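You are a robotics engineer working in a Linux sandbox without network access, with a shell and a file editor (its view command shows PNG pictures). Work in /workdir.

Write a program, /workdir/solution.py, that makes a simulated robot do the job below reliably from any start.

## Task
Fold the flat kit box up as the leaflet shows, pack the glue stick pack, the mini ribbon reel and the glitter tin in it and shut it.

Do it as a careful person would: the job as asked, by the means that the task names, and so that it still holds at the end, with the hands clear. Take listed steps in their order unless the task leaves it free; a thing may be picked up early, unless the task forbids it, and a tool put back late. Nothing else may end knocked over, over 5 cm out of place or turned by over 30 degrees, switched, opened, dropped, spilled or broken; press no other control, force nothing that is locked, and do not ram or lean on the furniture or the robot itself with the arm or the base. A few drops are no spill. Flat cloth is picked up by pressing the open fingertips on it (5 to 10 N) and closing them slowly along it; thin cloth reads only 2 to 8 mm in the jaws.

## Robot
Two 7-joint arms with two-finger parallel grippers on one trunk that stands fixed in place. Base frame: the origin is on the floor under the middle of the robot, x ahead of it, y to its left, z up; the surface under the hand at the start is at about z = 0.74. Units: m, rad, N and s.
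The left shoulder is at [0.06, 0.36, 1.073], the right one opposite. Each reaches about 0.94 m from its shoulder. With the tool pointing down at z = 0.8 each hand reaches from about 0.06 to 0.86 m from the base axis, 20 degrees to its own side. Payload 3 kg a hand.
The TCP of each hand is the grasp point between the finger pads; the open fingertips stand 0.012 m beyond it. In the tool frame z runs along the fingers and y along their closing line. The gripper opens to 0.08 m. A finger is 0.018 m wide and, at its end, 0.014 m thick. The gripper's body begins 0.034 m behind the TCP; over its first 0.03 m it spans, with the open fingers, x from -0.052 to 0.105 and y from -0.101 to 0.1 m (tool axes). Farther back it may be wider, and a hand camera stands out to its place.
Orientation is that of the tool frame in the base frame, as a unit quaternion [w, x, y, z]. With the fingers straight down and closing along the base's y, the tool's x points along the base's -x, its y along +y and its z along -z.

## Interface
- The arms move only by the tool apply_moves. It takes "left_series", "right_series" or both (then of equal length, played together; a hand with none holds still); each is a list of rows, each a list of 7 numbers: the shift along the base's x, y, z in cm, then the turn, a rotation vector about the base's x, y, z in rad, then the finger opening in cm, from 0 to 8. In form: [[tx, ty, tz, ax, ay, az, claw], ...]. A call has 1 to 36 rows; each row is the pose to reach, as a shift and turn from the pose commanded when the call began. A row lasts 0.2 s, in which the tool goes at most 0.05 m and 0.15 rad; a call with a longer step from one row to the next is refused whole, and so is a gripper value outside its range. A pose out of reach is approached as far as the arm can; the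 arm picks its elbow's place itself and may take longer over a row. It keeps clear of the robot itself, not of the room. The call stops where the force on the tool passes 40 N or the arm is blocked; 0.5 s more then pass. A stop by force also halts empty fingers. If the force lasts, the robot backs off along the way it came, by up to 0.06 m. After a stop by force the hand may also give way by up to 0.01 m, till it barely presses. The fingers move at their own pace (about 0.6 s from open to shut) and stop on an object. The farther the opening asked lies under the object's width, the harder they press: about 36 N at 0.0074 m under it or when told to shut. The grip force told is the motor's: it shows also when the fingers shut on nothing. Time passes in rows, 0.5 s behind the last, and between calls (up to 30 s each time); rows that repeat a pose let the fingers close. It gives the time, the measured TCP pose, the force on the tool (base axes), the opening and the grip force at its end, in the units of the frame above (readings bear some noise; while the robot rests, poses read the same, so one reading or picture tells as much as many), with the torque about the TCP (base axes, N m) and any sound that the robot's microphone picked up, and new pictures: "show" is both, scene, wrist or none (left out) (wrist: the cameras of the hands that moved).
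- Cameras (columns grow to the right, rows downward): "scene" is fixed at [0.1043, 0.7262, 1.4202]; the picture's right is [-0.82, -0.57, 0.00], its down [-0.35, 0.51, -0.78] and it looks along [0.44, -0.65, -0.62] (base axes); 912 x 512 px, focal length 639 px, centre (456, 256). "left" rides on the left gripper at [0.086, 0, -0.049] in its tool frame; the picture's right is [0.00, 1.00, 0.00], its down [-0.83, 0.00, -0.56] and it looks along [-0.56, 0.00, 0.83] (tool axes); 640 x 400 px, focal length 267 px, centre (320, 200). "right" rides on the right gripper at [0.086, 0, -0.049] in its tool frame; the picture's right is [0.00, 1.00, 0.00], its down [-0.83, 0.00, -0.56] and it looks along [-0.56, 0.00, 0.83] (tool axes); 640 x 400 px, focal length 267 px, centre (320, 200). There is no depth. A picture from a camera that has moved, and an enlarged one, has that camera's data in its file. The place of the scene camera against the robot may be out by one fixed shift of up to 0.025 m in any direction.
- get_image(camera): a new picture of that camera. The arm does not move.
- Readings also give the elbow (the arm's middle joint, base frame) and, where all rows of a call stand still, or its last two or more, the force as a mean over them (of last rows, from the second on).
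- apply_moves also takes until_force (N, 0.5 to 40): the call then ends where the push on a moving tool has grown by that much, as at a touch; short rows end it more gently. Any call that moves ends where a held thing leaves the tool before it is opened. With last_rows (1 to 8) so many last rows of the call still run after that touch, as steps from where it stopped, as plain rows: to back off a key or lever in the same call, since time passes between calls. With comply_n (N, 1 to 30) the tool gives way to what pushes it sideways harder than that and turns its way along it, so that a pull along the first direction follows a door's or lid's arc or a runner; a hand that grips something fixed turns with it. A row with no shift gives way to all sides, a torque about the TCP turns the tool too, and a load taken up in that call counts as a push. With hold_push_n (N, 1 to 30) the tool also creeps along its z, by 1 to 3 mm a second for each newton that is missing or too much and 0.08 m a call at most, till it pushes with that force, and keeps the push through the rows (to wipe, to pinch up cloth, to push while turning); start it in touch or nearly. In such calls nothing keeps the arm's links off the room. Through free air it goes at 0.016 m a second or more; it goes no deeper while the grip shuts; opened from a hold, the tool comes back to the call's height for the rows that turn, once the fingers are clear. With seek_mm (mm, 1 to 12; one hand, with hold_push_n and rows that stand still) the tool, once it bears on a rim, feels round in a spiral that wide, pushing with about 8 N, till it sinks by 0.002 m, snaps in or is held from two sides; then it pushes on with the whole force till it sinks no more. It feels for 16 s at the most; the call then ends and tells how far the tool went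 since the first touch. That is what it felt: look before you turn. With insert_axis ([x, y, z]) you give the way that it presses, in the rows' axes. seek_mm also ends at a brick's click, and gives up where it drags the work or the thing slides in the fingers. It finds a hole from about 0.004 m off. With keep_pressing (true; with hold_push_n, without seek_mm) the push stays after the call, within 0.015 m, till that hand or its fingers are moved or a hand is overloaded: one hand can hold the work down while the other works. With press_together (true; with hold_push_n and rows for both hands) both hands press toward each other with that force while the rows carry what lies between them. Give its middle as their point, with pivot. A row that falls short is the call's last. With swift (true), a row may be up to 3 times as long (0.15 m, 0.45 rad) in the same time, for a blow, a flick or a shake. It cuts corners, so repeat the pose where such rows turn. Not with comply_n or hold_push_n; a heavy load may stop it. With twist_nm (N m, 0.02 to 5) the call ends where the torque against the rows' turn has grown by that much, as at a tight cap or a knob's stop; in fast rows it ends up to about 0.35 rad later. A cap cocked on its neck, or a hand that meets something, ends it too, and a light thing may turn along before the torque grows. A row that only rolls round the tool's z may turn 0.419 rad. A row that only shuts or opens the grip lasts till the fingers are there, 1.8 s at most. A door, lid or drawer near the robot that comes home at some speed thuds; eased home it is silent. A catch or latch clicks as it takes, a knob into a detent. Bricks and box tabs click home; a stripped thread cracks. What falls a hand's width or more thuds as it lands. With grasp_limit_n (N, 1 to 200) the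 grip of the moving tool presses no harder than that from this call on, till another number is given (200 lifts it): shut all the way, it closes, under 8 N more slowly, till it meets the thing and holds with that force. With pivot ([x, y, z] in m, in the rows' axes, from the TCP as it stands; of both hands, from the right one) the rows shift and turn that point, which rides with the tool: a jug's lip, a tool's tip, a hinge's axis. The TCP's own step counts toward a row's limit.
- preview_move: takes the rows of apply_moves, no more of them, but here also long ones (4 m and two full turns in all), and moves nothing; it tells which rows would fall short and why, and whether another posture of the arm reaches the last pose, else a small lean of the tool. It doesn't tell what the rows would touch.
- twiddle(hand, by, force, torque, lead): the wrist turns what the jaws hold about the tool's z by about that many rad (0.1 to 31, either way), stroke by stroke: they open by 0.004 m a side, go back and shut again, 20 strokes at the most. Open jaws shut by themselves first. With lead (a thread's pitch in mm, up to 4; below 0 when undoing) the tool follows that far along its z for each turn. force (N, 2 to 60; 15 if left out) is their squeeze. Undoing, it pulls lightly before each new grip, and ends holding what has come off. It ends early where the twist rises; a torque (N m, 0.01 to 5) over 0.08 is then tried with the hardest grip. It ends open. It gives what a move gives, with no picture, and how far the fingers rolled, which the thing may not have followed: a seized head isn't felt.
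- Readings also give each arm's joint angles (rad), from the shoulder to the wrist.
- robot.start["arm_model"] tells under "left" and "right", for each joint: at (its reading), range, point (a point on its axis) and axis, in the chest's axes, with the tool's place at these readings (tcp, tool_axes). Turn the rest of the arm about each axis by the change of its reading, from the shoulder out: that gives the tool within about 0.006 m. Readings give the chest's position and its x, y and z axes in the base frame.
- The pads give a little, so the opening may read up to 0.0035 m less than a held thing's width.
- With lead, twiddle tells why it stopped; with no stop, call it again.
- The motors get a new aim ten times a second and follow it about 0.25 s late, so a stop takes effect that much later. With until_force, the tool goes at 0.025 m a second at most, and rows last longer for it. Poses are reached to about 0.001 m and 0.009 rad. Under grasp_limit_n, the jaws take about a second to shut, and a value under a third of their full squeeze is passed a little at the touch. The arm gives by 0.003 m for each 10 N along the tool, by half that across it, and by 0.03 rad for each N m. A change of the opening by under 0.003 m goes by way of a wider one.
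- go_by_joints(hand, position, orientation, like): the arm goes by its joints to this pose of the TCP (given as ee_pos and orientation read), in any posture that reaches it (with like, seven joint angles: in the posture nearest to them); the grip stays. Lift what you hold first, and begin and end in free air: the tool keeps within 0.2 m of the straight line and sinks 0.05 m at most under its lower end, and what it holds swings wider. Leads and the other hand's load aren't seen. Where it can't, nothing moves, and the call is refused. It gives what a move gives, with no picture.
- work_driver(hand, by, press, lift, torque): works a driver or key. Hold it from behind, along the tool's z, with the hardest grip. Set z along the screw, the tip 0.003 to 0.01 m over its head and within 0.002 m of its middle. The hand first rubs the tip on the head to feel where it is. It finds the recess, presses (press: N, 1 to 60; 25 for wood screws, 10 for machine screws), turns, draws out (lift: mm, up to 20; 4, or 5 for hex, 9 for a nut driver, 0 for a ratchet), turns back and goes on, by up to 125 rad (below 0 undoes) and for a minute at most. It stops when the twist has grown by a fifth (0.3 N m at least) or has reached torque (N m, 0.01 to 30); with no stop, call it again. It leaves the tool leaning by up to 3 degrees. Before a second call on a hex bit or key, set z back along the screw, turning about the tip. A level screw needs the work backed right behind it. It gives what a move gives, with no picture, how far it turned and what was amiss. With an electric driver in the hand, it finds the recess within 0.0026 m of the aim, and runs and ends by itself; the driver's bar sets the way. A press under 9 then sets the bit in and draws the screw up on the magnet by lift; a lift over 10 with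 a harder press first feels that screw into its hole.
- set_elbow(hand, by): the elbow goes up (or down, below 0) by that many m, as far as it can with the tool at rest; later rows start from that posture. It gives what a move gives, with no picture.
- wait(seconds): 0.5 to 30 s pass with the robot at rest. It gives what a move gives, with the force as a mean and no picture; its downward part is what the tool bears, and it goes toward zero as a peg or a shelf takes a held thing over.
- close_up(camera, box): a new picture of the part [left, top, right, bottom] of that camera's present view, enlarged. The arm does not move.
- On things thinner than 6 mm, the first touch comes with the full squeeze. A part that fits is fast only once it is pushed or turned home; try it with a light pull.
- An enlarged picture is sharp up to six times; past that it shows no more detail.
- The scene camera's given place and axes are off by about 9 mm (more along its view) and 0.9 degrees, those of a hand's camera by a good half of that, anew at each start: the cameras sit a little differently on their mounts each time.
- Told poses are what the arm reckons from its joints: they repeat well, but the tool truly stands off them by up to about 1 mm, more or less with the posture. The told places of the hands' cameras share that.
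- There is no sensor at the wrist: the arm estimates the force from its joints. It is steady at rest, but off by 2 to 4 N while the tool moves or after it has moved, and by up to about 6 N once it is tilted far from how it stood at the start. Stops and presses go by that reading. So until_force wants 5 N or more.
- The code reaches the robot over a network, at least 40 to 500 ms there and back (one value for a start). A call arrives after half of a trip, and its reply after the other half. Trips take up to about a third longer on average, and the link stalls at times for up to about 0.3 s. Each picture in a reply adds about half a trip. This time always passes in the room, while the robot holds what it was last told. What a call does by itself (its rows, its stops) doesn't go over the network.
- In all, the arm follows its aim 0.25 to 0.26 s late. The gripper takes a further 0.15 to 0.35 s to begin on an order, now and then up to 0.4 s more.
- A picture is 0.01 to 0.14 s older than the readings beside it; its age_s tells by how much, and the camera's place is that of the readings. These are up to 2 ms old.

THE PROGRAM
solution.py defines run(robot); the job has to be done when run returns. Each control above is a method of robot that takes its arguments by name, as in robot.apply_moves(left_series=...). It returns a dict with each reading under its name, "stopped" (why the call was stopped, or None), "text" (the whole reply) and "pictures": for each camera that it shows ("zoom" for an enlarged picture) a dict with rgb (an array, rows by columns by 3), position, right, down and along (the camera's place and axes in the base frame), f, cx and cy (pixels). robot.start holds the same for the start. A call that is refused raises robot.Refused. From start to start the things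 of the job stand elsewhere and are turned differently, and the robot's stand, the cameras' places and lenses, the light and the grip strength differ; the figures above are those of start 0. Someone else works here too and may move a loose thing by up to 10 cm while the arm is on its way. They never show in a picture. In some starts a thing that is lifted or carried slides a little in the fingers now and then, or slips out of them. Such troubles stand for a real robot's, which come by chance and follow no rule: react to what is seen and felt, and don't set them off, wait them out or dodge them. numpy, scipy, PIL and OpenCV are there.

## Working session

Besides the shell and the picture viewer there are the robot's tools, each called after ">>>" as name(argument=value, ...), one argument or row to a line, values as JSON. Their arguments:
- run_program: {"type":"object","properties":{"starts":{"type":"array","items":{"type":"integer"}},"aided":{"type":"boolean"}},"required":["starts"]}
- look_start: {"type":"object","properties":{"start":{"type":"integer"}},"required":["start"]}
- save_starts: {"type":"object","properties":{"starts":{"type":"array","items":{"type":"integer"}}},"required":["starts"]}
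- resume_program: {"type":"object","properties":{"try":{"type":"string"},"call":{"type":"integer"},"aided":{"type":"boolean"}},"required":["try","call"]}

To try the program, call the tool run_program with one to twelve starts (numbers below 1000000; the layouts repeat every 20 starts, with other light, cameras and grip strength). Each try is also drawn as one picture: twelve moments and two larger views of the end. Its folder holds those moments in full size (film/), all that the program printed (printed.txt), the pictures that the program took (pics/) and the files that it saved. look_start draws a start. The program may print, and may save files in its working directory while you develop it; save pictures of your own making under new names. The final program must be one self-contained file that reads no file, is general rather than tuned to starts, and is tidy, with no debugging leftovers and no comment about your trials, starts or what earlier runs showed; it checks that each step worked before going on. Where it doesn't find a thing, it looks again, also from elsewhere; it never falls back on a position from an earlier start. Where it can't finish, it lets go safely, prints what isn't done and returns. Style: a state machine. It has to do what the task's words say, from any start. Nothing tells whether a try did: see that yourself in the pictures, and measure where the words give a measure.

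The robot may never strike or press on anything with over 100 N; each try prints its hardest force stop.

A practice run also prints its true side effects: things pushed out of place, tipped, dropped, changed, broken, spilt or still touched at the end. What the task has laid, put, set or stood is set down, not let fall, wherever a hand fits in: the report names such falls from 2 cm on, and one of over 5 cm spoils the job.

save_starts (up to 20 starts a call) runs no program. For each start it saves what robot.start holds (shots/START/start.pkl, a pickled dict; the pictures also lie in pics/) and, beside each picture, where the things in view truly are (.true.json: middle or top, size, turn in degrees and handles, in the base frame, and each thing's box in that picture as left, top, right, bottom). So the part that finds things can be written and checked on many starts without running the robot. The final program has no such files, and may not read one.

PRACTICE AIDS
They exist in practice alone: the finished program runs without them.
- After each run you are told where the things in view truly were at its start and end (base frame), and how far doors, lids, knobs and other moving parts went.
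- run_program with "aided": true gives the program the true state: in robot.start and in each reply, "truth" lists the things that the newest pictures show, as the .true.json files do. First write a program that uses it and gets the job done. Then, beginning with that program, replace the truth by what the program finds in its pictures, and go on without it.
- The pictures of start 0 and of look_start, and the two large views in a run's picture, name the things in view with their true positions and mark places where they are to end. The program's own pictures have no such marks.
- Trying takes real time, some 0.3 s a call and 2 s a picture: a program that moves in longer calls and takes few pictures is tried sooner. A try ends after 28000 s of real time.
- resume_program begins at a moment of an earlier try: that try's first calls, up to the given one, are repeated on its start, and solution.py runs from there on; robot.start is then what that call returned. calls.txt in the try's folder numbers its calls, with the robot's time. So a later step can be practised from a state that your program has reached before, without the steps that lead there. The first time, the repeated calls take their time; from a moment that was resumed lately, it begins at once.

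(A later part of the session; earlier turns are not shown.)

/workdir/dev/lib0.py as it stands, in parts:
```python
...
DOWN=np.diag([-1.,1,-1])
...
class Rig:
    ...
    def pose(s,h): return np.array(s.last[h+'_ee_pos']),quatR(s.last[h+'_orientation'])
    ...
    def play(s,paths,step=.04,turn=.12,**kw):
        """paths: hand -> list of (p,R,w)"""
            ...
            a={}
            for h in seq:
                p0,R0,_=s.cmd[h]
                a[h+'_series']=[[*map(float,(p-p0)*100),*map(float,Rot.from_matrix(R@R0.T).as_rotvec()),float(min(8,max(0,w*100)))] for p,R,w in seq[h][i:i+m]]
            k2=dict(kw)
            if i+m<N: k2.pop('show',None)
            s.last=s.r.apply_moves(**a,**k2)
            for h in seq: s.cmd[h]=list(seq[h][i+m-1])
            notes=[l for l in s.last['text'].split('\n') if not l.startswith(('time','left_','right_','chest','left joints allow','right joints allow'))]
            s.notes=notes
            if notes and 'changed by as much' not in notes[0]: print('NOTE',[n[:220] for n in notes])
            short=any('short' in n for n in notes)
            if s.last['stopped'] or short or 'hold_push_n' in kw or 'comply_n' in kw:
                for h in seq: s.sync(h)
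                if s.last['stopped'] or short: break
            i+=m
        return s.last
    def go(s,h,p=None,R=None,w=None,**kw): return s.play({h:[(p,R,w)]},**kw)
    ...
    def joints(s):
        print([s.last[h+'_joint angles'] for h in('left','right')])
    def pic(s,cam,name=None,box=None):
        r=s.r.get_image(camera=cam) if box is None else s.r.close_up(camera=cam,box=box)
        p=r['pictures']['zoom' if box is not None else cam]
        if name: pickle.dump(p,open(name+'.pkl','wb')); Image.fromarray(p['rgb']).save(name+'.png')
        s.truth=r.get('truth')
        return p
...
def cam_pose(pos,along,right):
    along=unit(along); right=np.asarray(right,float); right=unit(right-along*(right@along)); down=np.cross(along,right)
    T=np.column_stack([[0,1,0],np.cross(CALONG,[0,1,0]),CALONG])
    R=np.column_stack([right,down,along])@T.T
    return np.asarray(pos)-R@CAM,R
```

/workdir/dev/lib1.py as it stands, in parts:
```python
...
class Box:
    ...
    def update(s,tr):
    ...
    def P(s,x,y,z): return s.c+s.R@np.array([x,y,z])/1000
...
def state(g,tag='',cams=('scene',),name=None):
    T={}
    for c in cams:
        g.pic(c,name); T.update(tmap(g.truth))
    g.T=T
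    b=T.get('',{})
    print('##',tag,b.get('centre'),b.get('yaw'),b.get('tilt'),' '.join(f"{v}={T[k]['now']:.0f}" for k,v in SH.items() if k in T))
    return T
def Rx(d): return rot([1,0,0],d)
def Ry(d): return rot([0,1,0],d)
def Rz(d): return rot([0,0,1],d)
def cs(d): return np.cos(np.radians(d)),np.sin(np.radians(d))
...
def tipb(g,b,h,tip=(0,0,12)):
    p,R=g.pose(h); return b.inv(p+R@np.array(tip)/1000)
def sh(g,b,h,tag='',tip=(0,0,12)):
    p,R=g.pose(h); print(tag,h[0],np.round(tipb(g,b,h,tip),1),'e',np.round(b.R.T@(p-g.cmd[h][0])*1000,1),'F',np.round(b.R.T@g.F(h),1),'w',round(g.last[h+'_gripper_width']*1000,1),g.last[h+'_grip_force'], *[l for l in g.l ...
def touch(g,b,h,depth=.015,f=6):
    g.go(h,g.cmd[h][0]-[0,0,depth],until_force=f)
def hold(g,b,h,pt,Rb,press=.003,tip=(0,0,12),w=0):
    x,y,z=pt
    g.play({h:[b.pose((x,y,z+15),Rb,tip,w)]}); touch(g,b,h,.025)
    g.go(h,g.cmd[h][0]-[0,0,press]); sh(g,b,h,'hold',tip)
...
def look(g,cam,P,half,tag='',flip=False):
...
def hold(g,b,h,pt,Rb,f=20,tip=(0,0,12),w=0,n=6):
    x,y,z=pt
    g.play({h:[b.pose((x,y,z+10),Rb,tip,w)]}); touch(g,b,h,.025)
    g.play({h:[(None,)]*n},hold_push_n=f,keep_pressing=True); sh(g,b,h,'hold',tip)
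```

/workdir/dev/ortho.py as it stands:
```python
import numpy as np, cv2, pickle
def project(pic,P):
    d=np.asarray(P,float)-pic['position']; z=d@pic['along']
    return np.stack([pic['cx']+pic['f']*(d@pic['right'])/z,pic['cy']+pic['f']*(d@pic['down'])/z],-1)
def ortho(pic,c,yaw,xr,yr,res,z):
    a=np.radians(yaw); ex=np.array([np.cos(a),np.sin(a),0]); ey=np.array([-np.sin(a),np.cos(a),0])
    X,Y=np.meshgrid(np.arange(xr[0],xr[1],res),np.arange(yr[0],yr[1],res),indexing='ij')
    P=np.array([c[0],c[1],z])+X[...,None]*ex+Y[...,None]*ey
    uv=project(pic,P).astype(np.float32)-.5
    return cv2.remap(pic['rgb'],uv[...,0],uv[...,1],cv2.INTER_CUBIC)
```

>>> run_program(
  starts=[1],
  aided=true,
)

```text
start 1: the program ran to its end; ended at 11 s after 8 calls; force stops 0; side effects: none; picture: runs/011_start1/film.png
truly, at the start (base frame, m): flat kit box middle [0.463, 0.198, 0.741], turned -1.0 degrees; glue stick pack middle [0.617, -0.156, 0.752], turned 163.0 degrees; flat kit box inside top [0.463, 0.2, 0.743], turned -1.0 degrees; mini ribbon reel middle [0.581, -0.303, 0.753], turned 174.0 degrees; glitter tin middle [0.567, -0.217, 0.753], turned 149.0 degrees; box leaflet middle [0.797, 0.219, 0.873], turned -96.0 degrees; order tray middle [0.59, -0.226, 0.746], turned 159.0 degrees; flat kit box right side middle [0.572, 0.197, 0.741], turned to 0.0 degrees (shut 90.0, open 0.0); flat kit box right back ear middle [0.572, 0.301, 0.741], turned to 0.0 degrees (shut 90.0, open 0.0); flat kit box right front ear middle [0.57, 0.091, 0.741], turned to -0.0 degrees (shut 90.0, open 0.0); flat kit box back wall middle [0.464, 0.303, 0.741], turned to -0.0 degrees (shut 90.0, open 0.0); flat kit box front wall middle [0.461, 0.094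, 0.741], turned to -0.0 degrees (shut 90.0, open 0.0); flat kit box right lid wing middle [0.564, 0.404, 0.741], turned to 0.0 degrees (shut 90.0, open 0.0); flat kit box wall top middle [0.461, 0.068, 0.741], turned to -0.0 degrees (shut 90.0, open 0.0); flat kit box inner wall middle [0.461, 0.043, 0.741], turned to -0.0 degrees (shut 90.0, open 0.0); purple t-shirt middle [0.832, -0.255, 0.776], its own corners (two of the hem, then the upper outer ends) [[0.832, -0.175, 0.742], [0.843, -0.248, 0.742], [0.74, -0.302, 0.741], [0.915, -0.2, 0.741]], the middle of its top edge [0.819, -0.337, 0.745], 19% lying open
truly, at the end (base frame, m): flat kit box middle [0.463, 0.198, 0.741], turned -1.0 degrees; glue stick pack middle [0.617, -0.156, 0.752], turned 163.0 degrees; flat kit box inside top [0.463, 0.2, 0.743], turned -1.0 degrees; flat kit box right side middle [0.572, 0.197, 0.741], turned to 0.0 degrees (shut 90.0, open 0.0); flat kit box right back ear middle [0.572, 0.301, 0.741], turned to 0.0 degrees (shut 90.0, open 0.0); flat kit box right front ear middle [0.57, 0.091, 0.741], turned to -0.0 degrees (shut 90.0, open 0.0); flat kit box back wall middle [0.464, 0.303, 0.741], turned to -0.0 degrees (shut 90.0, open 0.0); flat kit box front wall middle [0.461, 0.094, 0.741], turned to -0.0 degrees (shut 90.0, open 0.0); flat kit box wall top middle [0.461, 0.068, 0.741], turned to -0.0 degrees (shut 90.0, open 0.0); flat kit box left back ear middle [0.355, 0.303, 0.741], turned to 0.0 degrees (shut 90.0, open 0.0); flat kit box left side middle [0.353, 0.2, 0.741], turned to 0.0 degrees (shut 90.0, open 0.0); flat kit box inner wall middle [0.461, 0.043, 0.741], turned to -0.0 degrees (shut 90.0, open 0.0); flat kit box left lid wing middle [0.365,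 0.406, 0.741], turned to 0.0 degrees (shut 90.0, open 0.0); flat kit box right lid wing middle [0.564, 0.404, 0.741], turned to 0.0 degrees (shut 90.0, open 0.0); flat kit box left front ear middle [0.352, 0.093, 0.741], turned to -0.0 degrees (shut 90.0, open 0.0); flat kit box lid middle [0.465, 0.402, 0.741], turned to 0.0 degrees (shut 90.0, open 0.0)
truly, parts that move: flat kit box right side turns from 90 (shut) to 0 (open) degrees: 0 at the start, 0 to 0 on the way, 0 at the end; flat kit box right back ear turns from 90 (shut) to 0 (open) degrees: 0 at the start, 0 to 0 on the way, 0 at the end; flat kit box right front ear turns from 90 (shut) to 0 (open) degrees: -0 at the start, -0 to -0 on the way, -0 at the end; flat kit box back wall turns from 90 (shut) to 0 (open) degrees: -0 at the start, -0 to -0 on the way, -0 at the end; flat kit box front wall turns from 90 (shut) to 0 (open) degrees: -0 at the start, -0 to -0 on the way, -0 at the end; flat kit box right lid wing turns from 90 (shut) to 0 (open) degrees: 0 at the start, 0 to 0 on the way, 0 at the end; flat kit box wall top turns from 90 (shut) to 0 (open) degrees: -0 at the start, -0 to -0 on the way, -0 at the end; flat kit box inner wall turns from 90 (shut) to 0 (open) degrees: -0 at the start, -0 to -0 on the way, -0 at the end
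```

```bash
cd /workdir; cat $(dev/last)log.txt; cp $(dev/last)s.png pics/a.png
```

```text
[[0.253, -0.593, -0.065, 2.983, -0.072, 0.705, -1.33], [0.319, 0.438, 0.351, 1.782, 0.017, 1.152, -2.468]]
PV every row is in reach ['stopped', 'text', 'every row is in reach', 'truth', 'pictures']
PV every row is in reach ['stopped', 'text', 'every row is in reach', 'truth', 'pictures']
PV left hand would fall short: row 1 (row 1: the arm would meet the other arm; short by 0.137 m and 0.0 rad; another posture of the arm reaches the last pose) ['stopped', 'text', 'left hand would fall short', 'truth', 'pictures']
NOTE ['left hand out of reach, approached as far as the arm can: row 2 (row 2: the arm would meet the other arm; short by 0.005 m and 0.0 rad)']
 l [-136.5   62.2  140.1] e [0. 0. 0.] F [ 0.8 -2.   1.5] w 80.0 0.1
[[0.314, -0.34, -0.002, 2.998, -0.042, 0.438, -1.23], [0.627, 1.138, 0.321, 1.068, -0.112, 1.143, -2.265]]
```

View /workdir/pics/a.png

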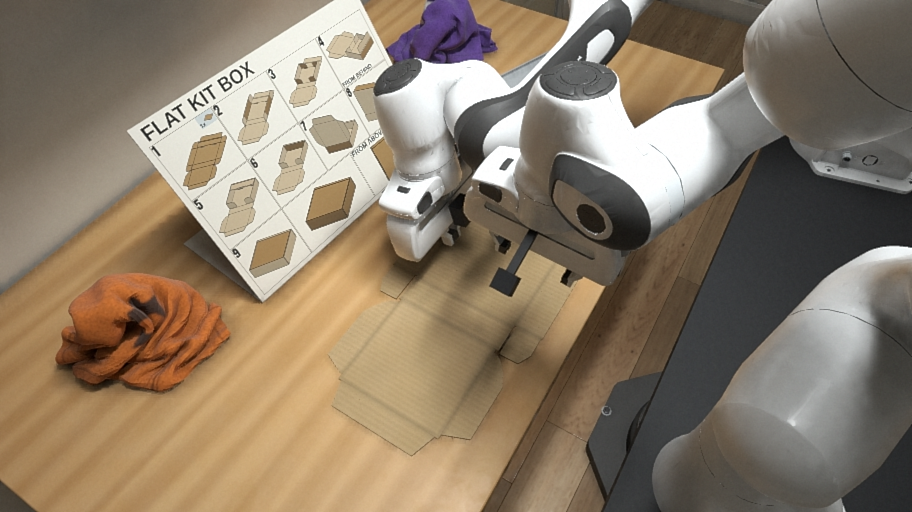

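```bash
cd /workdir/dev; cat > p3.py <<'EOF'
def run(robot):
    g=Rig(robot); b=Box(robot.start['truth'])
    Rl=Rx(0)@Rz(-90)@DOWN
    cp=cam_pose(b.P(-100,-260,90),b.P(-100,0,10)-b.P(-100,-260,90),[-1,0,0])
    g.play({'right':[cp],'left':[b.pose((-95,0,200),Rl,w=80)]})
    L=lambda t: look(g,'right',b.P(-100,0,15),.06,t,True)
    for lim,dz in((6,4),(12,6),(20,8)):
        tip=(0,40,12); R=Ry(-3.0)@Rl
        g.play({'left':[b.pose((-56,0,40),R,tip,80),b.pose((-56,0,12),R,tip)]})
        touch(g,b,'left'); sh(g,b,'left','table',tip); z0=tipb(g,b,'left',tip)[2]
        g.play({'left':[b.pose((-56,0,z0),R,tip)]})
        g.go('left',w=.074,grasp_limit_n=lim); 
        tip=(0,37,12)
        g.play({'left':[b.pose((-59,0,z0-dz),R,tip)]}); sh(g,b,'left','press',tip)
        g.go('left',w=0.05); sh(g,b,'left','shut',tip); L('shut')
        w=g.last['left_gripper_width']*1000; tip=(0,w/2,12); x=tipb(g,b,'left',tip)[0]
        g.play({'left':[b.pose((x,0,z0-dz-1+14*max(0,cs(a)[1])),Ry(a)@Rl,tip) for a in(-1,2,5,8)]}); sh(g,b,'left',8,tip); L(8)
        g.go('left',g.cmd['left'][0]+[0,0,.01]);g.go('left',g.cmd['left'][0]+[-.01,0,.03],w=0.08)
        L('rel'); b.update(g.truth)
EOF
cat lib0.py lib1.py p3.py > ../solution.py
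```

```text
(no output)
```

>>> run_program(
  starts=[1],
  aided=true,
)

```text
start 1: the program ran to its end; ended at 54 s after 37 calls; force stops 2, the hardest at 47 N; side effects: none; picture: runs/012_start1/film.png
truly, at the start (base frame, m): flat kit box middle [0.463, 0.198, 0.741], turned -1.0 degrees; glue stick pack middle [0.617, -0.156, 0.752], turned 163.0 degrees; flat kit box inside top [0.463, 0.2, 0.743], turned -1.0 degrees; mini ribbon reel middle [0.581, -0.303, 0.753], turned 174.0 degrees; glitter tin middle [0.567, -0.217, 0.753], turned 149.0 degrees; box leaflet middle [0.797, 0.219, 0.873], turned -96.0 degrees; order tray middle [0.59, -0.226, 0.746], turned 159.0 degrees; flat kit box right side middle [0.572, 0.197, 0.741], turned to 0.0 degrees (shut 90.0, open 0.0); flat kit box right back ear middle [0.572, 0.301, 0.741], turned to 0.0 degrees (shut 90.0, open 0.0); flat kit box right front ear middle [0.57, 0.091, 0.741], turned to -0.0 degrees (shut 90.0, open 0.0); flat kit box back wall middle [0.464, 0.303, 0.741], turned to -0.0 degrees (shut 90.0, open 0.0); flat kit box front wall middle [0.461, 0.094, 0.741], turned to -0.0 degrees (shut 90.0, open 0.0); flat kit box right lid wing middle [0.564, 0.404, 0.741], turned to 0.0 degrees (shut 90.0, open 0.0); flat kit box wall top middle [0.461, 0.068, 0.741], turned to -0.0 degrees (shut 90.0, open 0.0); flat kit box inner wall middle [0.461, 0.043, 0.741], turned to -0.0 degrees (shut 90.0, open 0.0); purple t-shirt middle [0.832, -0.255, 0.776], its own corners (two of the hem, then the upper outer ends) [[0.832, -0.175, 0.742], [0.843, -0.248, 0.742], [0.74, -0.302, 0.741], [0.915, -0.2, 0.741]], the middle of its top edge [0.819, -0.337, 0.745], 19%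 lying open
truly, at the end (base frame, m): flat kit box middle [0.475, 0.2, 0.741], turned 1.0 degrees; glue stick pack middle [0.617, -0.156, 0.752], turned 163.0 degrees; flat kit box inside top [0.475, 0.202, 0.743], turned 1.0 degrees; mini ribbon reel middle [0.581, -0.303, 0.753], turned 174.0 degrees; glitter tin middle [0.567, -0.217, 0.753], turned 149.0 degrees; flat kit box left side middle [0.366, 0.199, 0.742], turned to 1.0 degrees (shut 90.0, open 0.0); flat kit box left back ear middle [0.365, 0.303, 0.742], turned to 0.2 degrees (shut 90.0, open 0.0); flat kit box left front ear middle [0.367, 0.092, 0.742], turned to 0.0 degrees (shut 90.0, open 0.0); flat kit box inner wall middle [0.476, 0.044, 0.742], turned to -0.0 degrees (shut 90.0, open 0.0); flat kit box wall top middle [0.476, 0.07, 0.742], turned to -0.0 degrees (shut 90.0, open 0.0); flat kit box back wall middle [0.474, 0.304, 0.742], turned to 0.0 degrees (shut 90.0, open 0.0); flat kit box front wall middle [0.476, 0.096, 0.742], turned to 0.1 degrees (shut 90.0, open 0.0); flat kit box left lid wing middle [0.374, 0.405, 0.742], turned to 0.1 degrees (shut 90.0, open 0.0); flat kit box right side middle [0.584, 0.201, 0.742], turned to 0.1 degrees (shut 90.0, open 0.0); flat kit box lid middle [0.473, 0.403, 0.742], turned to -0.1 degrees (shut 90.0, open 0.0); flat kit box right back ear middle [0.583, 0.305, 0.742], turned to 0.2 degrees (shut 90.0, open 0.0)
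truly, parts that move: flat kit box right side turns from 90 (shut) to 0 (open) degrees: 0 at the start, 0 to 0.1 on the way, 0.1 at the end; flat kit box right back ear turns from 90 (shut) to 0 (open) degrees: 0 at the start, 0 to 0.2 on the way, 0.2 at the end; flat kit box right front ear turns from 90 (shut) to 0 (open) degrees: -0 at the start, -0 to 0.1 on the way, 0.1 at the end; flat kit box back wall turns from 90 (shut) to 0 (open) degrees: -0 at the start, -0 to 0.3 on the way, 0 at the end; flat kit box front wall turns from 90 (shut) to 0 (open) degrees: -0 at the start, -0 to 0.1 on the way, 0.1 at the end; flat kit box right lid wing turns from 90 (shut) to 0 (open) degrees: 0 at the start, 0 to 0 on the way, 0 at the end; flat kit box wall top turns from 90 (shut) to 0 (open) degrees: -0 at the start, -0 to -0 on the way, -0 at the end; flat kit box inner wall turns from 90 (shut) to 0 (open) degrees: -0 at the start, -0 to -0 on the way, -0 at the end
```

```bash
cd /workdir; cat $(dev/last)log.txt; cp $(dev/last)sheet.png pics/a.png
```

```text
table l [-55.9   0.5   5.2] e [0. 0. 0.] F [0.3 0.1 0.8] w 80.0 0.1
press l [-60.   -1.1   3.8] e [-0.9 -1.   3.1] F [-0.2 -0.8 11.5] w 75.0 0.9
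NOTE ['stops so far: 1, the hardest at 40 N', 'stopped in row 1 (left hand): the force on the tool passed its limit at 40 N (the readings are from after the stop); the commanded pose is now the measured one']
shut l [-59.4  -0.5   4.4] e [0. 0. 0.] F [-1.6 -1.7 -0.3] w 64.7 0.0
## shut [0.465, 0.199, 0.742] 0.0 0 L=-0 R=0 lf=0 lb=0 rb=0 F=0 T=-0 I=-0 B=0 Lid=-0 lw=0
NOTE ['stops so far: 1, the hardest at 40 N']
8 l [-62.8  -0.8   3.9] e [ 1.  -0.6  1.4] F [ 0.7 -1.9  4.7] w 51.7 0.1
## 8 [0.461, 0.199, 0.741] -1.0 0 L=0 R=0 lf=0 lb=0 rb=0 F=0 T=-0 I=-0 B=0 Lid=-0 lw=0
NOTE ['stops so far: 1, the hardest at 40 N']
NOTE ['stops so far: 1, the hardest at 40 N']
## rel [0.461, 0.199, 0.741] -1.0 0 L=0 R=0 lf=0 rf=0 lb=0 F=0 T=-0 I=-0 B=0 Lid=-0 lw=0
NOTE ['stops so far: 1, the hardest at 40 N']
NOTE ['stops so far: 1, the hardest at 40 N', "stopped in row 1 (left hand): the force on the tool changed by as much as was asked; the commanded pose now lies on the row's line, as far along as the tool got"]
table l [-57.2   0.    5.5] e [0. 0. 0.] F [ 0.7 -0.4  4. ] w 80.0 0.1
NOTE ['stops so far: 1, the hardest at 40 N']
NOTE ['stops so far: 1, the hardest at 40 N']
NOTE ['stops so far: 1, the hardest at 40 N']
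press l [-57.8  -0.8   3.7] e [ 1.3 -0.4  4.5] F [ 4.7 -2.4 23.6] w 73.8 0.1
NOTE ['stops so far: 1, the hardest at 40 N']
shut l [-64.8  -1.    3.3] e [-5.6 -0.7  4.3] F [-12.1  -2.5  24.6] w 60.1 9.3
## shut [0.461, 0.199, 0.741] -1.0 0 L=1 R=0 lf=0 lb=0 rb=0 F=0 T=-0 I=-0 B=0 Lid=-0 lw=0
NOTE ['stops so far: 1, the hardest at 40 N']
8 l [-68.7  -1.2   4. ] e [ 2.7 -1.   3. ] F [ 1.1 -0.9  4.8] w 52.3 0.5
## 8 [0.462, 0.199, 0.741] -1.0 0 L=0 R=0 lf=0 lb=0 rb=0 F=0 T=-0 I=-0 B=0 Lid=-0 lw=0
NOTE ['stops so far: 1, the hardest at 40 N']
NOTE ['stops so far: 1, the hardest at 40 N']
## rel [0.463, 0.199, 0.741] -1.0 0 L=0 R=0 lf=0 rf=0 lb=0 F=0 T=-0 I=-0 B=0 Lid=-0 lw=0
NOTE ['stops so far: 1, the hardest at 40 N']
NOTE ['stops so far: 1, the hardest at 40 N', "stopped in row 1 (left hand): the force on the tool changed by as much as was asked; the commanded pose now lies on the row's line, as far along as the tool got"]
table l [-56.1  -0.1   5.1] e [0. 0. 0.] F [-0.9  0.9  5.7] w 80.0 0.5
NOTE ['stops so far: 1, the hardest at 40 N']
NOTE ['stops so far: 1, the hardest at 40 N']
NOTE ['stops so far: 2, the hardest at 47 N', 'stopped in row 1 (left hand): the force on the tool passed its limit at 47 N (the readings are from after the stop); the commanded pose is now the measured one']
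press l [-59.   -0.2   3.4] e [0. 0. 0.] F [ 0.1 -2.2  2. ] w 75.7 0.0
NOTE ['stops so far: 2, the hardest at 47 N']
shut l [-58.    0.6   3.6] e [ 0.9  0.7 -0.1] F [-2.3 -0.6  2.6] w 51.0 0.6
## shut [0.474, 0.2, 0.741] 1.0 0 L=0 R=0 lf=0 lb=0 rb=0 F=0 T=-0 I=-0 B=0 Lid=-0 lw=0
NOTE ['stops so far: 2, the hardest at 47 N']
8 l [-68.1   0.    3.4] e [ 1.1 -0.1  5. ] F [-5.6 -0.6 16.7] w 49.8 0.0
## 8 [0.475, 0.2, 0.741] 1.0 0 L=1 R=0 lf=0 lb=0 rb=0 F=0 T=-0 I=-0 B=0 Lid=-0 lw=0
NOTE ['stops so far: 2, the hardest at 47 N']
NOTE ['stops so far: 2, the hardest at 47 N']
## rel [0.475, 0.2, 0.741] 1.0 0 L=1 R=0 lf=0 lb=0 rb=0 F=0 T=-0 I=-0 B=0 Lid=-0 lw=0
```

View /workdir/pics/a.png

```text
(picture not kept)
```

```bash
cd /workdir/dev; sed -i "s/'left joints allow','right joints allow'))/'left joints allow','right joints allow','stops so far'))/" lib0.py
cat > p3.py <<'EOF'
def run(robot):
    g=Rig(robot); b=Box(robot.start['truth'])
    Rl=Rx(0)@Rz(-90)@DOWN
    tip=(0,-40,12)
    R=Ry(-3.0)@Rl
    Rr=Ry(10)@Rx(20)@Rz(90)@DOWN
    g.play({'left':[b.pose((-137,100,200),R,tip,w=80)],'right':[b.pose((60,-120,200),Rr,w=0)]})
    g.play({'right':[b.pose((60,-20,50),Rr,w=0)]})
    hold(g,b,'right',(60,-20,8),Rr,28)
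    L=lambda t: look(g,'left',b.P(-125,Y,10),.04,t,True)
    for Y,push in((10,2),(10,4),(10,7)):
        g.pic('scene'); b.update(g.truth)
        g.play({'left':[b.pose((-137,Y,40),R,tip),b.pose((-137,Y,8),R,tip)]})
        touch(g,b,'left'); sh(g,b,'left','table',tip); z0=tipb(g,b,'left',tip)[2]
        if z0>5: return
        g.play({'left':[b.pose((-137,Y,z0+.2),R,tip)]})
        g.play({'left':[b.pose((-131.5+push,Y,z0+.2),R,tip)]}); sh(g,b,'left','push',tip); sh(g,b,'right'); L('push')
        g.play({'left':[b.pose((-86.5-(45-push)*cs(a)[0],Y,z0+.3+(45-push)*cs(a)[1]),R,tip) for a in(3,6,10,15,20)]}); sh(g,b,'left','20',tip); L('20')
        g.play({'left':[b.pose((-150,Y,40),R,tip)]}); L('rel')
EOF
cat lib0.py lib1.py p3.py > ../solution.py
```

```text
(no output)
```

>>> run_program(
  starts=[1],
  aided=true,
)

```text
start 1: the program ran to its end; ended at 39 s after 35 calls; force stops 1, the hardest at 40 N; side effects: kit box is still touched; picture: runs/013_start1/film.png
truly, at the start (base frame, m): flat kit box middle [0.463, 0.198, 0.741], turned -1.0 degrees; glue stick pack middle [0.617, -0.156, 0.752], turned 163.0 degrees; flat kit box inside top [0.463, 0.2, 0.743], turned -1.0 degrees; mini ribbon reel middle [0.581, -0.303, 0.753], turned 174.0 degrees; glitter tin middle [0.567, -0.217, 0.753], turned 149.0 degrees; box leaflet middle [0.797, 0.219, 0.873], turned -96.0 degrees; order tray middle [0.59, -0.226, 0.746], turned 159.0 degrees; flat kit box right side middle [0.572, 0.197, 0.741], turned to 0.0 degrees (shut 90.0, open 0.0); flat kit box right back ear middle [0.572, 0.301, 0.741], turned to 0.0 degrees (shut 90.0, open 0.0); flat kit box right front ear middle [0.57, 0.091, 0.741], turned to -0.0 degrees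 (shut 90.0, open 0.0); flat kit box back wall middle [0.464, 0.303, 0.741], turned to -0.0 degrees (shut 90.0, open 0.0); flat kit box front wall middle [0.461, 0.094, 0.741], turned to -0.0 degrees (shut 90.0, open 0.0); flat kit box right lid wing middle [0.564, 0.404, 0.741], turned to 0.0 degrees (shut 90.0, open 0.0); flat kit box wall top middle [0.461, 0.068, 0.741], turned to -0.0 degrees (shut 90.0, open 0.0); flat kit box inner wall middle [0.461, 0.043, 0.741], turned to -0.0 degrees (shut 90.0, open 0.0); purple t-shirt middle [0.832, -0.255, 0.776], its own corners (two of the hem, then the upper outer ends) [[0.832, -0.175, 0.742], [0.843, -0.248, 0.742], [0.74, -0.302, 0.741], [0.915, -0.2, 0.741]], the middle of its top edge [0.819, -0.337, 0.745], 19% lying open
truly, at the end (base frame, m): flat kit box middle [0.475, 0.204, 0.741], turned 0.0 degrees; glue stick pack middle [0.617, -0.156, 0.752], turned 163.0 degrees; flat kit box inside top [0.475, 0.206, 0.743], turned 0.0 degrees; mini ribbon reel middle [0.581, -0.303, 0.753], turned 174.0 degrees; flat kit box left side middle [0.365, 0.205, 0.742], turned to 0.1 degrees (shut 90.0, open 0.0); flat kit box right side middle [0.584, 0.203, 0.742], turned to 0.2 degrees (shut 90.0, open 0.0); flat kit box front wall middle [0.474, 0.1, 0.742], turned to 0.0 degrees (shut 90.0, open 0.0); flat kit box right front ear middle [0.583, 0.097, 0.742], turned to 0.0 degrees (shut 90.0, open 0.0); flat kit box left back ear middle [0.366, 0.308, 0.742], turned to 0.3 degrees (shut 90.0, open 0.0); flat kit box back wall middle [0.475, 0.308, 0.741], turned to 0.0 degrees (shut 90.0, open 0.0); flat kit box right back ear middle [0.584, 0.307, 0.742], turned to 0.3 degrees (shut 90.0, open 0.0); flat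 kit box left lid wing middle [0.377, 0.411, 0.742], turned to 0.0 degrees (shut 90.0, open 0.0); flat kit box lid middle [0.476, 0.407, 0.741], turned to -0.0 degrees (shut 90.0, open 0.0); flat kit box right lid wing middle [0.575, 0.41, 0.742], turned to 0.1 degrees (shut 90.0, open 0.0); box leaflet middle [0.797, 0.219, 0.873], turned -96.0 degrees; flat kit box lid flap middle [0.476, 0.502, 0.742], turned to 0.0 degrees (shut 90.0, open 0.0)
truly, parts that move: flat kit box right side turns from 90 (shut) to 0 (open) degrees: 0 at the start, 0 to 0.2 on the way, 0.2 at the end; flat kit box right back ear turns from 90 (shut) to 0 (open) degrees: 0 at the start, 0 to 0.3 on the way, 0.3 at the end; flat kit box right front ear turns from 90 (shut) to 0 (open) degrees: -0 at the start, -0 to -0 on the way, 0 at the end; flat kit box back wall turns from 90 (shut) to 0 (open) degrees: -0 at the start, -0 to 0.1 on the way, 0 at the end; flat kit box front wall turns from 90 (shut) to 0 (open) degrees: -0 at the start, -0 to -0 on the way, 0 at the end; flat kit box right lid wing turns from 90 (shut) to 0 (open) degrees: 0 at the start, 0 to 0.1 on the way, 0.1 at the end; flat kit box wall top turns from 90 (shut) to 0 (open) degrees: -0 at the start, -0 to -0 on the way, -0 at the end; flat kit box inner wall turns from 90 (shut) to 0 (open) degrees: -0 at the start, -0 to -0 on the way, -0 at the end
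```

```bash
cd /workdir; cat $(dev/last)log.txt; cp $(dev/last)sheet.png pics/a.png
```

```text
hold r [ 61.8 -16.2   7. ] e [0. 0. 0.] F [-4.5 -9.6 26.5] w 0.0 30.5
table l [-137.6    9.6    1.1] e [0. 0. 0.] F [-1.2 -0.2 -0.4] w 80.0 0.0
push l [-131.    10.7    1.1] e [-1.5  0.6 -0.2] F [-5.9 -2.1  1.4] w 80.0 0.4
 r [ 60.1 -18.7   6.8] e [ 0.1  0.8 -0.2] F [-3.5 -8.9 27. ] w 0.0 29.9
## push [0.465, 0.202, 0.741] 0.0 0 L=-0 R=0 rf=0 lb=0 rb=0 F=0 T=-0 I=-0 B=0 Lid=-0 lw=0 rw=0
20 l [-126.9   10.    16. ] e [-0.1 -0.   0.1] F [ 0.5 -1.6 -1. ] w 80.0 0.2
## 20 [0.465, 0.203, 0.741] -1.0 0 L=1 R=0 rf=0 lb=0 rb=0 F=0 T=-0 I=-0 B=0 Lid=-0 lw=0 rw=0
## rel [0.465, 0.203, 0.741] -1.0 0 L=1 R=0 rf=0 lb=0 rb=0 F=0 T=-0 I=-0 B=0 Lid=-0 lw=0 rw=0
table l [-136.2    9.5    1.2] e [0. 0. 0.] F [ 0.7 -0.3 -0.8] w 80.0 0.0
NOTE ['stopped in row 1 (right hand): the force on the tool passed its limit at 40 N (the readings are from after the stop); the commanded pose is now the measured one']
push l [-130.9   11.4    1.2] e [0. 0. 0.] F [ 0.  -1.6 -1.1] w 80.0 0.0
 r [ 60.1 -18.4   8.7] e [0.5 1.9 1.7] F [-1.7  1.7  3.8] w 7.8 1.2
## push [0.468, 0.204, 0.741] -1.0 0 L=0 R=0 rf=0 lb=0 rb=0 F=0 T=0 I=-0 B=0 Lid=-0 lw=0
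20 l [-124.5   10.3   15.3] e [ 0.5  0.2 -0.2] F [ 0.3 -0.7 -1.2] w 80.0 0.1
## 20 [0.468, 0.204, 0.741] -1.0 0 L=0 R=0 rf=0 lb=0 rb=0 F=0 T=0 I=-0 B=0 Lid=-0 lw=0
## rel [0.468, 0.204, 0.741] -1.0 0 L=0 R=0 rf=0 lb=0 rb=0 F=0 T=-0 I=-0 B=0 Lid=-0 lw=0
table l [-136.8    9.6    1.1] e [0. 0. 0.] F [-1.8  0.2  5.6] w 80.0 0.1
push l [-124.5   10.3    1.4] e [-0.   0.4  0.1] F [-0.8 -2.1  0. ] w 80.0 0.2
 r [ 57.8 -20.1   8.8] e [1.3 1.3 1.8] F [ 1.  -0.8  4.3] w 0.1 0.2
## push [0.475, 0.204, 0.741] 0.0 0 L=0 R=0 rf=0 lb=0 rb=0 F=0 T=-0 I=-0 B=0 Lid=-0 lw=0
20 l [-121.7   10.    13.7] e [ 0.4  0.2 -0.5] F [-1.5 -2.1 -0.2] w 80.0 0.1
## 20 [0.475, 0.204, 0.741] 0.0 0 L=0 R=0 rf=0 lb=0 rb=0 F=0 T=-0 I=-0 B=0 Lid=-0 lw=0
## rel [0.475, 0.204, 0.741] 0.0 0 L=0 R=0 rf=0 lb=0 rb=0 F=0 T=-0 I=-0 B=0 Lid=-0 lw=0
```

```bash
cd /workdir/dev; python3 -c "
from ortho import *
from PIL import Image
import json
out=[]
for s in range(20):
    d=pickle.load(open(f'../shots/{s}/start.pkl','rb'))['pictures']['scene']
    o=ortho(d,[0,0],0,(.15,1.0),(-.6,.75),.0036,.74)[::-1,::-1].copy()
    for x in (.3,.5,.7): cv2.line(o,(0,int((1-x)/.0036)),(12,int((1-x)/.0036)),(0,255,0))
    cv2.line(o,(int(.75/.0036),0),(int(.75/.0036),12),(0,255,0))
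    cv2.putText(o,str(s),(15,20),0,.7,(255,255,0),2); out.append(o)
Image.fromarray(np.vstack([np.hstack(out[i:i+4]) for i in range(0,20,4)])).save('../pics/b.png')
"
```

```text
(no output)
```

View /workdir/pics/b.png

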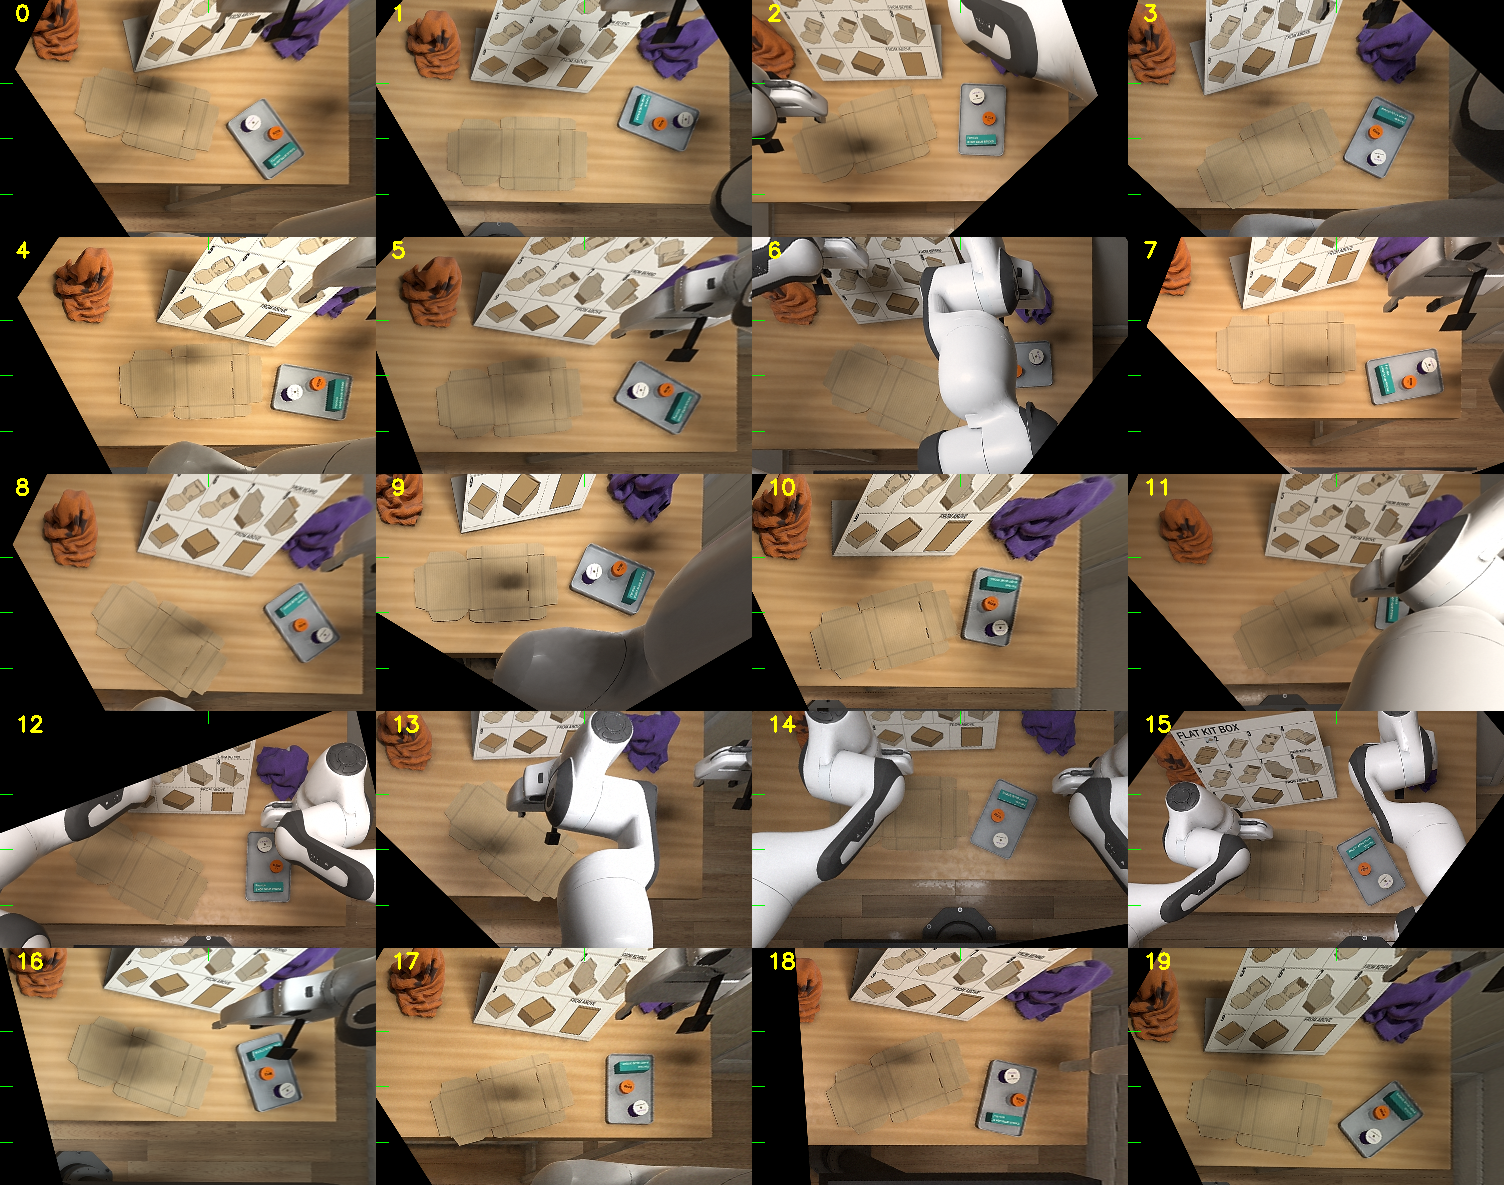

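```bash
cd /workdir/dev; cat > p3.py <<'EOF'
def run(robot):
    g=Rig(robot); b=Box(robot.start['truth'])
    Rl=Rz(-90)@DOWN
    g.play({'left':[b.pose((20,50,200),Rl,w=80)],'right':[((.35,-.2,1.0),None,0)]})
    hold(g,b,'left',(20,50,3),Rl,15,w=80)
    g.go('left',g.cmd['left'][0]+[-.06,0,-.004],step=.01); sh(g,b,'left','drag')
    g.play({'left':[(None,)]*3},hold_push_n=22,keep_pressing=True); sh(g,b,'left','hold')
    state(g); b.update(g.truth)
    Rr=Ry(-50)@DOWN
    Rr=Rz(25)@Ry(-50)@Rz(180)@DOWN
    Rr=Rz(25)@Ry(-50)@Rz(90)@DOWN
    g.play({'right':[b.pose((-190,-50,100),Rr,w=0)]}); g.joints()
    g.play({'right':[b.pose((-160,-50,-15),Rr,w=0),b.pose((-130,-50,-20),Rr,w=0)]}); sh(g,b,'right','under'); g.joints()
    L=lambda t: look(g,'scene',b.P(-100,-20,15),.15,t)
    L('under')
    for z in (-12,-8,-4,0,5,10,20):
        g.play({'right':[b.pose((-125,-50,z),Rr)]}); sh(g,b,'right',z); L(z)
    g.play({'right':[b.pose((-160,-50,10),Rr)]}); sh(g,b,'right','rel'); L('rel')
EOF
cat lib0.py lib1.py p3.py > ../solution.py
```

```text
(no output)
```

>>> run_program(
  starts=[1],
  aided=true,
)

```text
start 1: the program ran to its end; ended at 32 s after 26 calls; force stops 1, the hardest at 40 N; side effects: kit box is still touched; picture: runs/014_start1/film.png
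truly, at the start (base frame, m): flat kit box middle [0.463, 0.198, 0.741], turned -1.0 degrees; glue stick pack middle [0.617, -0.156, 0.752], turned 163.0 degrees; flat kit box inside top [0.463, 0.2, 0.743], turned -1.0 degrees; mini ribbon reel middle [0.581, -0.303, 0.753], turned 174.0 degrees; glitter tin middle [0.567, -0.217, 0.753], turned 149.0 degrees; box leaflet middle [0.797, 0.219, 0.873], turned -96.0 degrees; order tray middle [0.59, -0.226, 0.746], turned 159.0 degrees; flat kit box right side middle [0.572, 0.197, 0.741], turned to 0.0 degrees (shut 90.0, open 0.0); flat kit box right back ear middle [0.572, 0.301, 0.741], turned to 0.0 degrees (shut 90.0, open 0.0); flat kit box right front ear middle [0.57, 0.091, 0.741], turned to -0.0 degrees (shut 90.0, open 0.0); flat kit box back wall middle [0.464, 0.303, 0.741], turned to -0.0 degrees (shut 90.0, open 0.0); flat kit box front wall middle [0.461, 0.094, 0.741], turned to -0.0 degrees (shut 90.0, open 0.0); flat kit box right lid wing middle [0.564, 0.404, 0.741], turned to 0.0 degrees (shut 90.0, open 0.0); flat kit box wall top middle [0.461, 0.068, 0.741], turned to -0.0 degrees (shut 90.0, open 0.0); flat kit box inner wall middle [0.461, 0.043, 0.741], turned to -0.0 degrees (shut 90.0, open 0.0); purple t-shirt middle [0.832, -0.255, 0.776], its own corners (two of the hem, then the upper outer ends) [[0.832, -0.175, 0.742], [0.843, -0.248, 0.742], [0.74, -0.302, 0.741], [0.915, -0.2, 0.741]], the middle of its top edge [0.819, -0.337, 0.745], 19% lying open
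truly, at the end (base frame, m): flat kit box middle [0.429, 0.197, 0.741], turned 0.0 degrees; glue stick pack middle [0.617, -0.156, 0.752], turned 163.0 degrees; flat kit box inside top [0.429, 0.199, 0.743], turned 0.0 degrees; flat kit box back wall middle [0.43, 0.302, 0.741], turned to 0.1 degrees (shut 90.0, open 0.0); flat kit box left front ear middle [0.319, 0.091, 0.742], turned to 0.4 degrees (shut 90.0, open 0.0); flat kit box left side middle [0.32, 0.198, 0.742], turned to 0.3 degrees (shut 90.0, open 0.0); flat kit box right side middle [0.538, 0.197, 0.742], turned to 0.4 degrees (shut 90.0, open 0.0); flat kit box right back ear middle [0.539, 0.3, 0.742], turned to 0.4 degrees (shut 90.0, open 0.0); flat kit box left back ear middle [0.321, 0.302, 0.742], turned to 0.2 degrees (shut 90.0, open 0.0); flat kit box lid middle [0.431, 0.401, 0.742], turned to -0.1 degrees (shut 90.0, open 0.0); flat kit box front wall middle [0.428, 0.093, 0.742], turned to 0.4 degrees (shut 90.0, open 0.0); flat kit box right lid wing middle [0.53, 0.403, 0.742], turned to 0.0 degrees (shut 90.0, open 0.0); flat kit box right front ear middle [0.537, 0.09, 0.742], turned to 0.3 degrees (shut 90.0, open 0.0); flat kit box left lid wing middle [0.331, 0.404, 0.742], turned to 0.0 degrees (shut 90.0, open 0.0); flat kit box lid flap middle [0.431, 0.495, 0.742], turned to 0.0 degrees (shut 90.0, open 0.0); box leaflet middle [0.797, 0.219, 0.873], turned -96.0 degrees
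truly, parts that move: flat kit box right side turns from 90 (shut) to 0 (open) degrees: 0 at the start, 0 to 0.4 on the way, 0.4 at the end; flat kit box right back ear turns from 90 (shut) to 0 (open) degrees: 0 at the start, 0 to 0.4 on the way, 0.4 at the end; flat kit box right front ear turns from 90 (shut) to 0 (open) degrees: -0 at the start, -0 to 0.4 on the way, 0.3 at the end; flat kit box back wall turns from 90 (shut) to 0 (open) degrees: -0 at the start, -0 to 0.1 on the way, 0.1 at the end; flat kit box front wall turns from 90 (shut) to 0 (open) degrees: -0 at the start, -0 to 0.4 on the way, 0.4 at the end; flat kit box right lid wing turns from 90 (shut) to 0 (open) degrees: 0 at the start, 0 to 0 on the way, 0 at the end; flat kit box wall top turns from 90 (shut) to 0 (open) degrees: -0 at the start, -0 to -0 on the way, -0 at the end; flat kit box inner wall turns from 90 (shut) to 0 (open) degrees: -0 at the start, -0 to -0 on the way, -0 at the end
```

```bash
cd /workdir; cat $(dev/last)log.txt; cp $(dev/last)sheet.png pics/a.png
```

```text
hold l [20.2 50.2  2.9] e [0. 0. 0.] F [-3.5 -0.2 13. ] w 80.0 0.0
NOTE ['stopped in row 7 (left hand): the force on the tool passed its limit at 40 N (the readings are from after the stop); the commanded pose is now the measured one']
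drag l [-20.8  48.9   3.3] e [0. 0. 0.] F [-2.2 -2.2  8.2] w 80.0 0.1
hold l [-20.8  48.9   3.1] e [0. 0. 0.] F [-5.1 -0.1 20.7] w 80.0 0.0
##  [0.429, 0.197, 0.741] 0.0 0 L=0 R=0 lf=0 rf=0 lb=0 rb=0 F=0 T=-0 B=0 Lid=-0 lw=0 rw=0
[[0.213, 0.377, 0.04, 2.67, -0.141, 0.094, -1.189], [-0.562, -0.941, 1.876, 2.423, -1.005, -0.08, 0.691]]
NOTE ["right hand out of reach, approached as far as the arm can: row 2 (row 2: the arm would meet the robot's body; short by 0.023 m and 0.0 rad)"]
under r [-175.6  -50.6   47. ] e [0. 0. 0.] F [0.5 0.  0.1] w 0.0 30.6
[[0.211, 0.377, 0.042, 2.67, -0.141, 0.094, -1.189], [-0.874, -0.813, 2.173, 2.234, -1.717, 0.15, 1.307]]
## under [0.429, 0.197, 0.741] 0.0 0 L=0 R=0 lf=0 rf=0 lb=0 rb=0 F=0 T=-0 B=0 Lid=-0 lw=0 rw=0
NOTE ["right hand out of reach, approached as far as the arm can: row 1 (row 1: the arm would meet the robot's body; short by 0.039 m and 0.0 rad)"]
-12 r [-176.   -50.6   45.9] e [0. 0. 0.] F [0.9 0.4 0.3] w 0.0 29.9
## -12 [0.429, 0.197, 0.741] 0.0 0 L=0 R=0 lf=0 rf=0 lb=0 rb=0 F=0 T=-0 B=0 Lid=-0 lw=0 rw=0
NOTE ["right hand out of reach, approached as far as the arm can: row 1 (row 1: the arm would meet the robot's body; short by 0.037 m and 0.0 rad)"]
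-8 r [-176.   -50.5   46. ] e [0. 0. 0.] F [1.4 0.1 0.1] w 0.0 30.5
## -8 [0.429, 0.197, 0.741] 0.0 0 L=0 R=0 lf=0 rf=0 lb=0 rb=0 F=0 T=-0 B=0 Lid=-0 lw=0 rw=0
NOTE ["right hand out of reach, approached as far as the arm can: row 1 (row 1: the arm would meet the robot's body; short by 0.036 m and 0.0 rad)"]
-4 r [-176.   -50.5   45.9] e [0. 0. 0.] F [1.1 0.  0.1] w 0.0 30.4
## -4 [0.429, 0.197, 0.741] 0.0 0 L=0 R=0 lf=0 rf=0 lb=0 rb=0 F=0 T=-0 B=0 Lid=-0 lw=0 rw=0
NOTE ["right hand out of reach, approached as far as the arm can: row 1 (row 1: the arm would meet the robot's body; short by 0.034 m and 0.0 rad)"]
0 r [-176.   -50.6   46. ] e [0. 0. 0.] F [ 1.1 -0.2  0.2] w 0.0 30.4
## 0 [0.429, 0.197, 0.741] 0.0 0 L=0 R=0 lf=0 rf=0 lb=0 rb=0 F=0 T=-0 B=0 Lid=-0 lw=0 rw=0
NOTE ["right hand out of reach, approached as far as the arm can: row 1 (row 1: the arm would meet the robot's body; short by 0.033 m and 0.0 rad)"]
5 r [-176.   -50.5   46. ] e [0. 0. 0.] F [ 1.  -0.5  0. ] w 0.0 30.4
## 5 [0.429, 0.197, 0.741] 0.0 0 L=0 R=0 lf=0 rf=0 lb=0 rb=0 F=0 T=-0 B=0 Lid=-0 lw=0 rw=0
NOTE ["right hand out of reach, approached as far as the arm can: row 1 (row 1: the arm would meet the robot's body; short by 0.031 m and 0.0 rad)"]
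10 r [-176.   -50.6   45.9] e [0. 0. 0.] F [ 1.  -0.9  0.7] w 0.0 30.2
## 10 [0.429, 0.197, 0.741] 0.0 0 L=0 R=0 lf=0 rf=0 lb=0 rb=0 F=0 T=-0 B=0 Lid=-0 lw=0 rw=0
NOTE ["right hand out of reach, approached as far as the arm can: row 1 (row 1: the arm would meet the robot's body; short by 0.029 m and 0.0 rad)"]
20 r [-176.   -50.5   46. ] e [0. 0. 0.] F [ 1.5 -1.   0.4] w 0.0 30.6
## 20 [0.429, 0.197, 0.741] 0.0 0 L=0 R=0 lf=0 rf=0 lb=0 rb=0 F=0 T=-0 B=0 Lid=-0 lw=0 rw=0
NOTE ["right hand out of reach, approached as far as the arm can: row 1 (row 1: the arm would meet the robot's body; short by 0.039 m and 0.0 rad)"]
rel r [-176.   -50.5   46. ] e [0. 0. 0.] F [ 1.4 -0.7  0.5] w 0.0 29.9
## rel [0.429, 0.197, 0.741] 0.0 0 L=0 R=0 lf=0 rf=0 lb=0 rb=0 F=0 T=-0 B=0 Lid=-0 lw=0 rw=0
```

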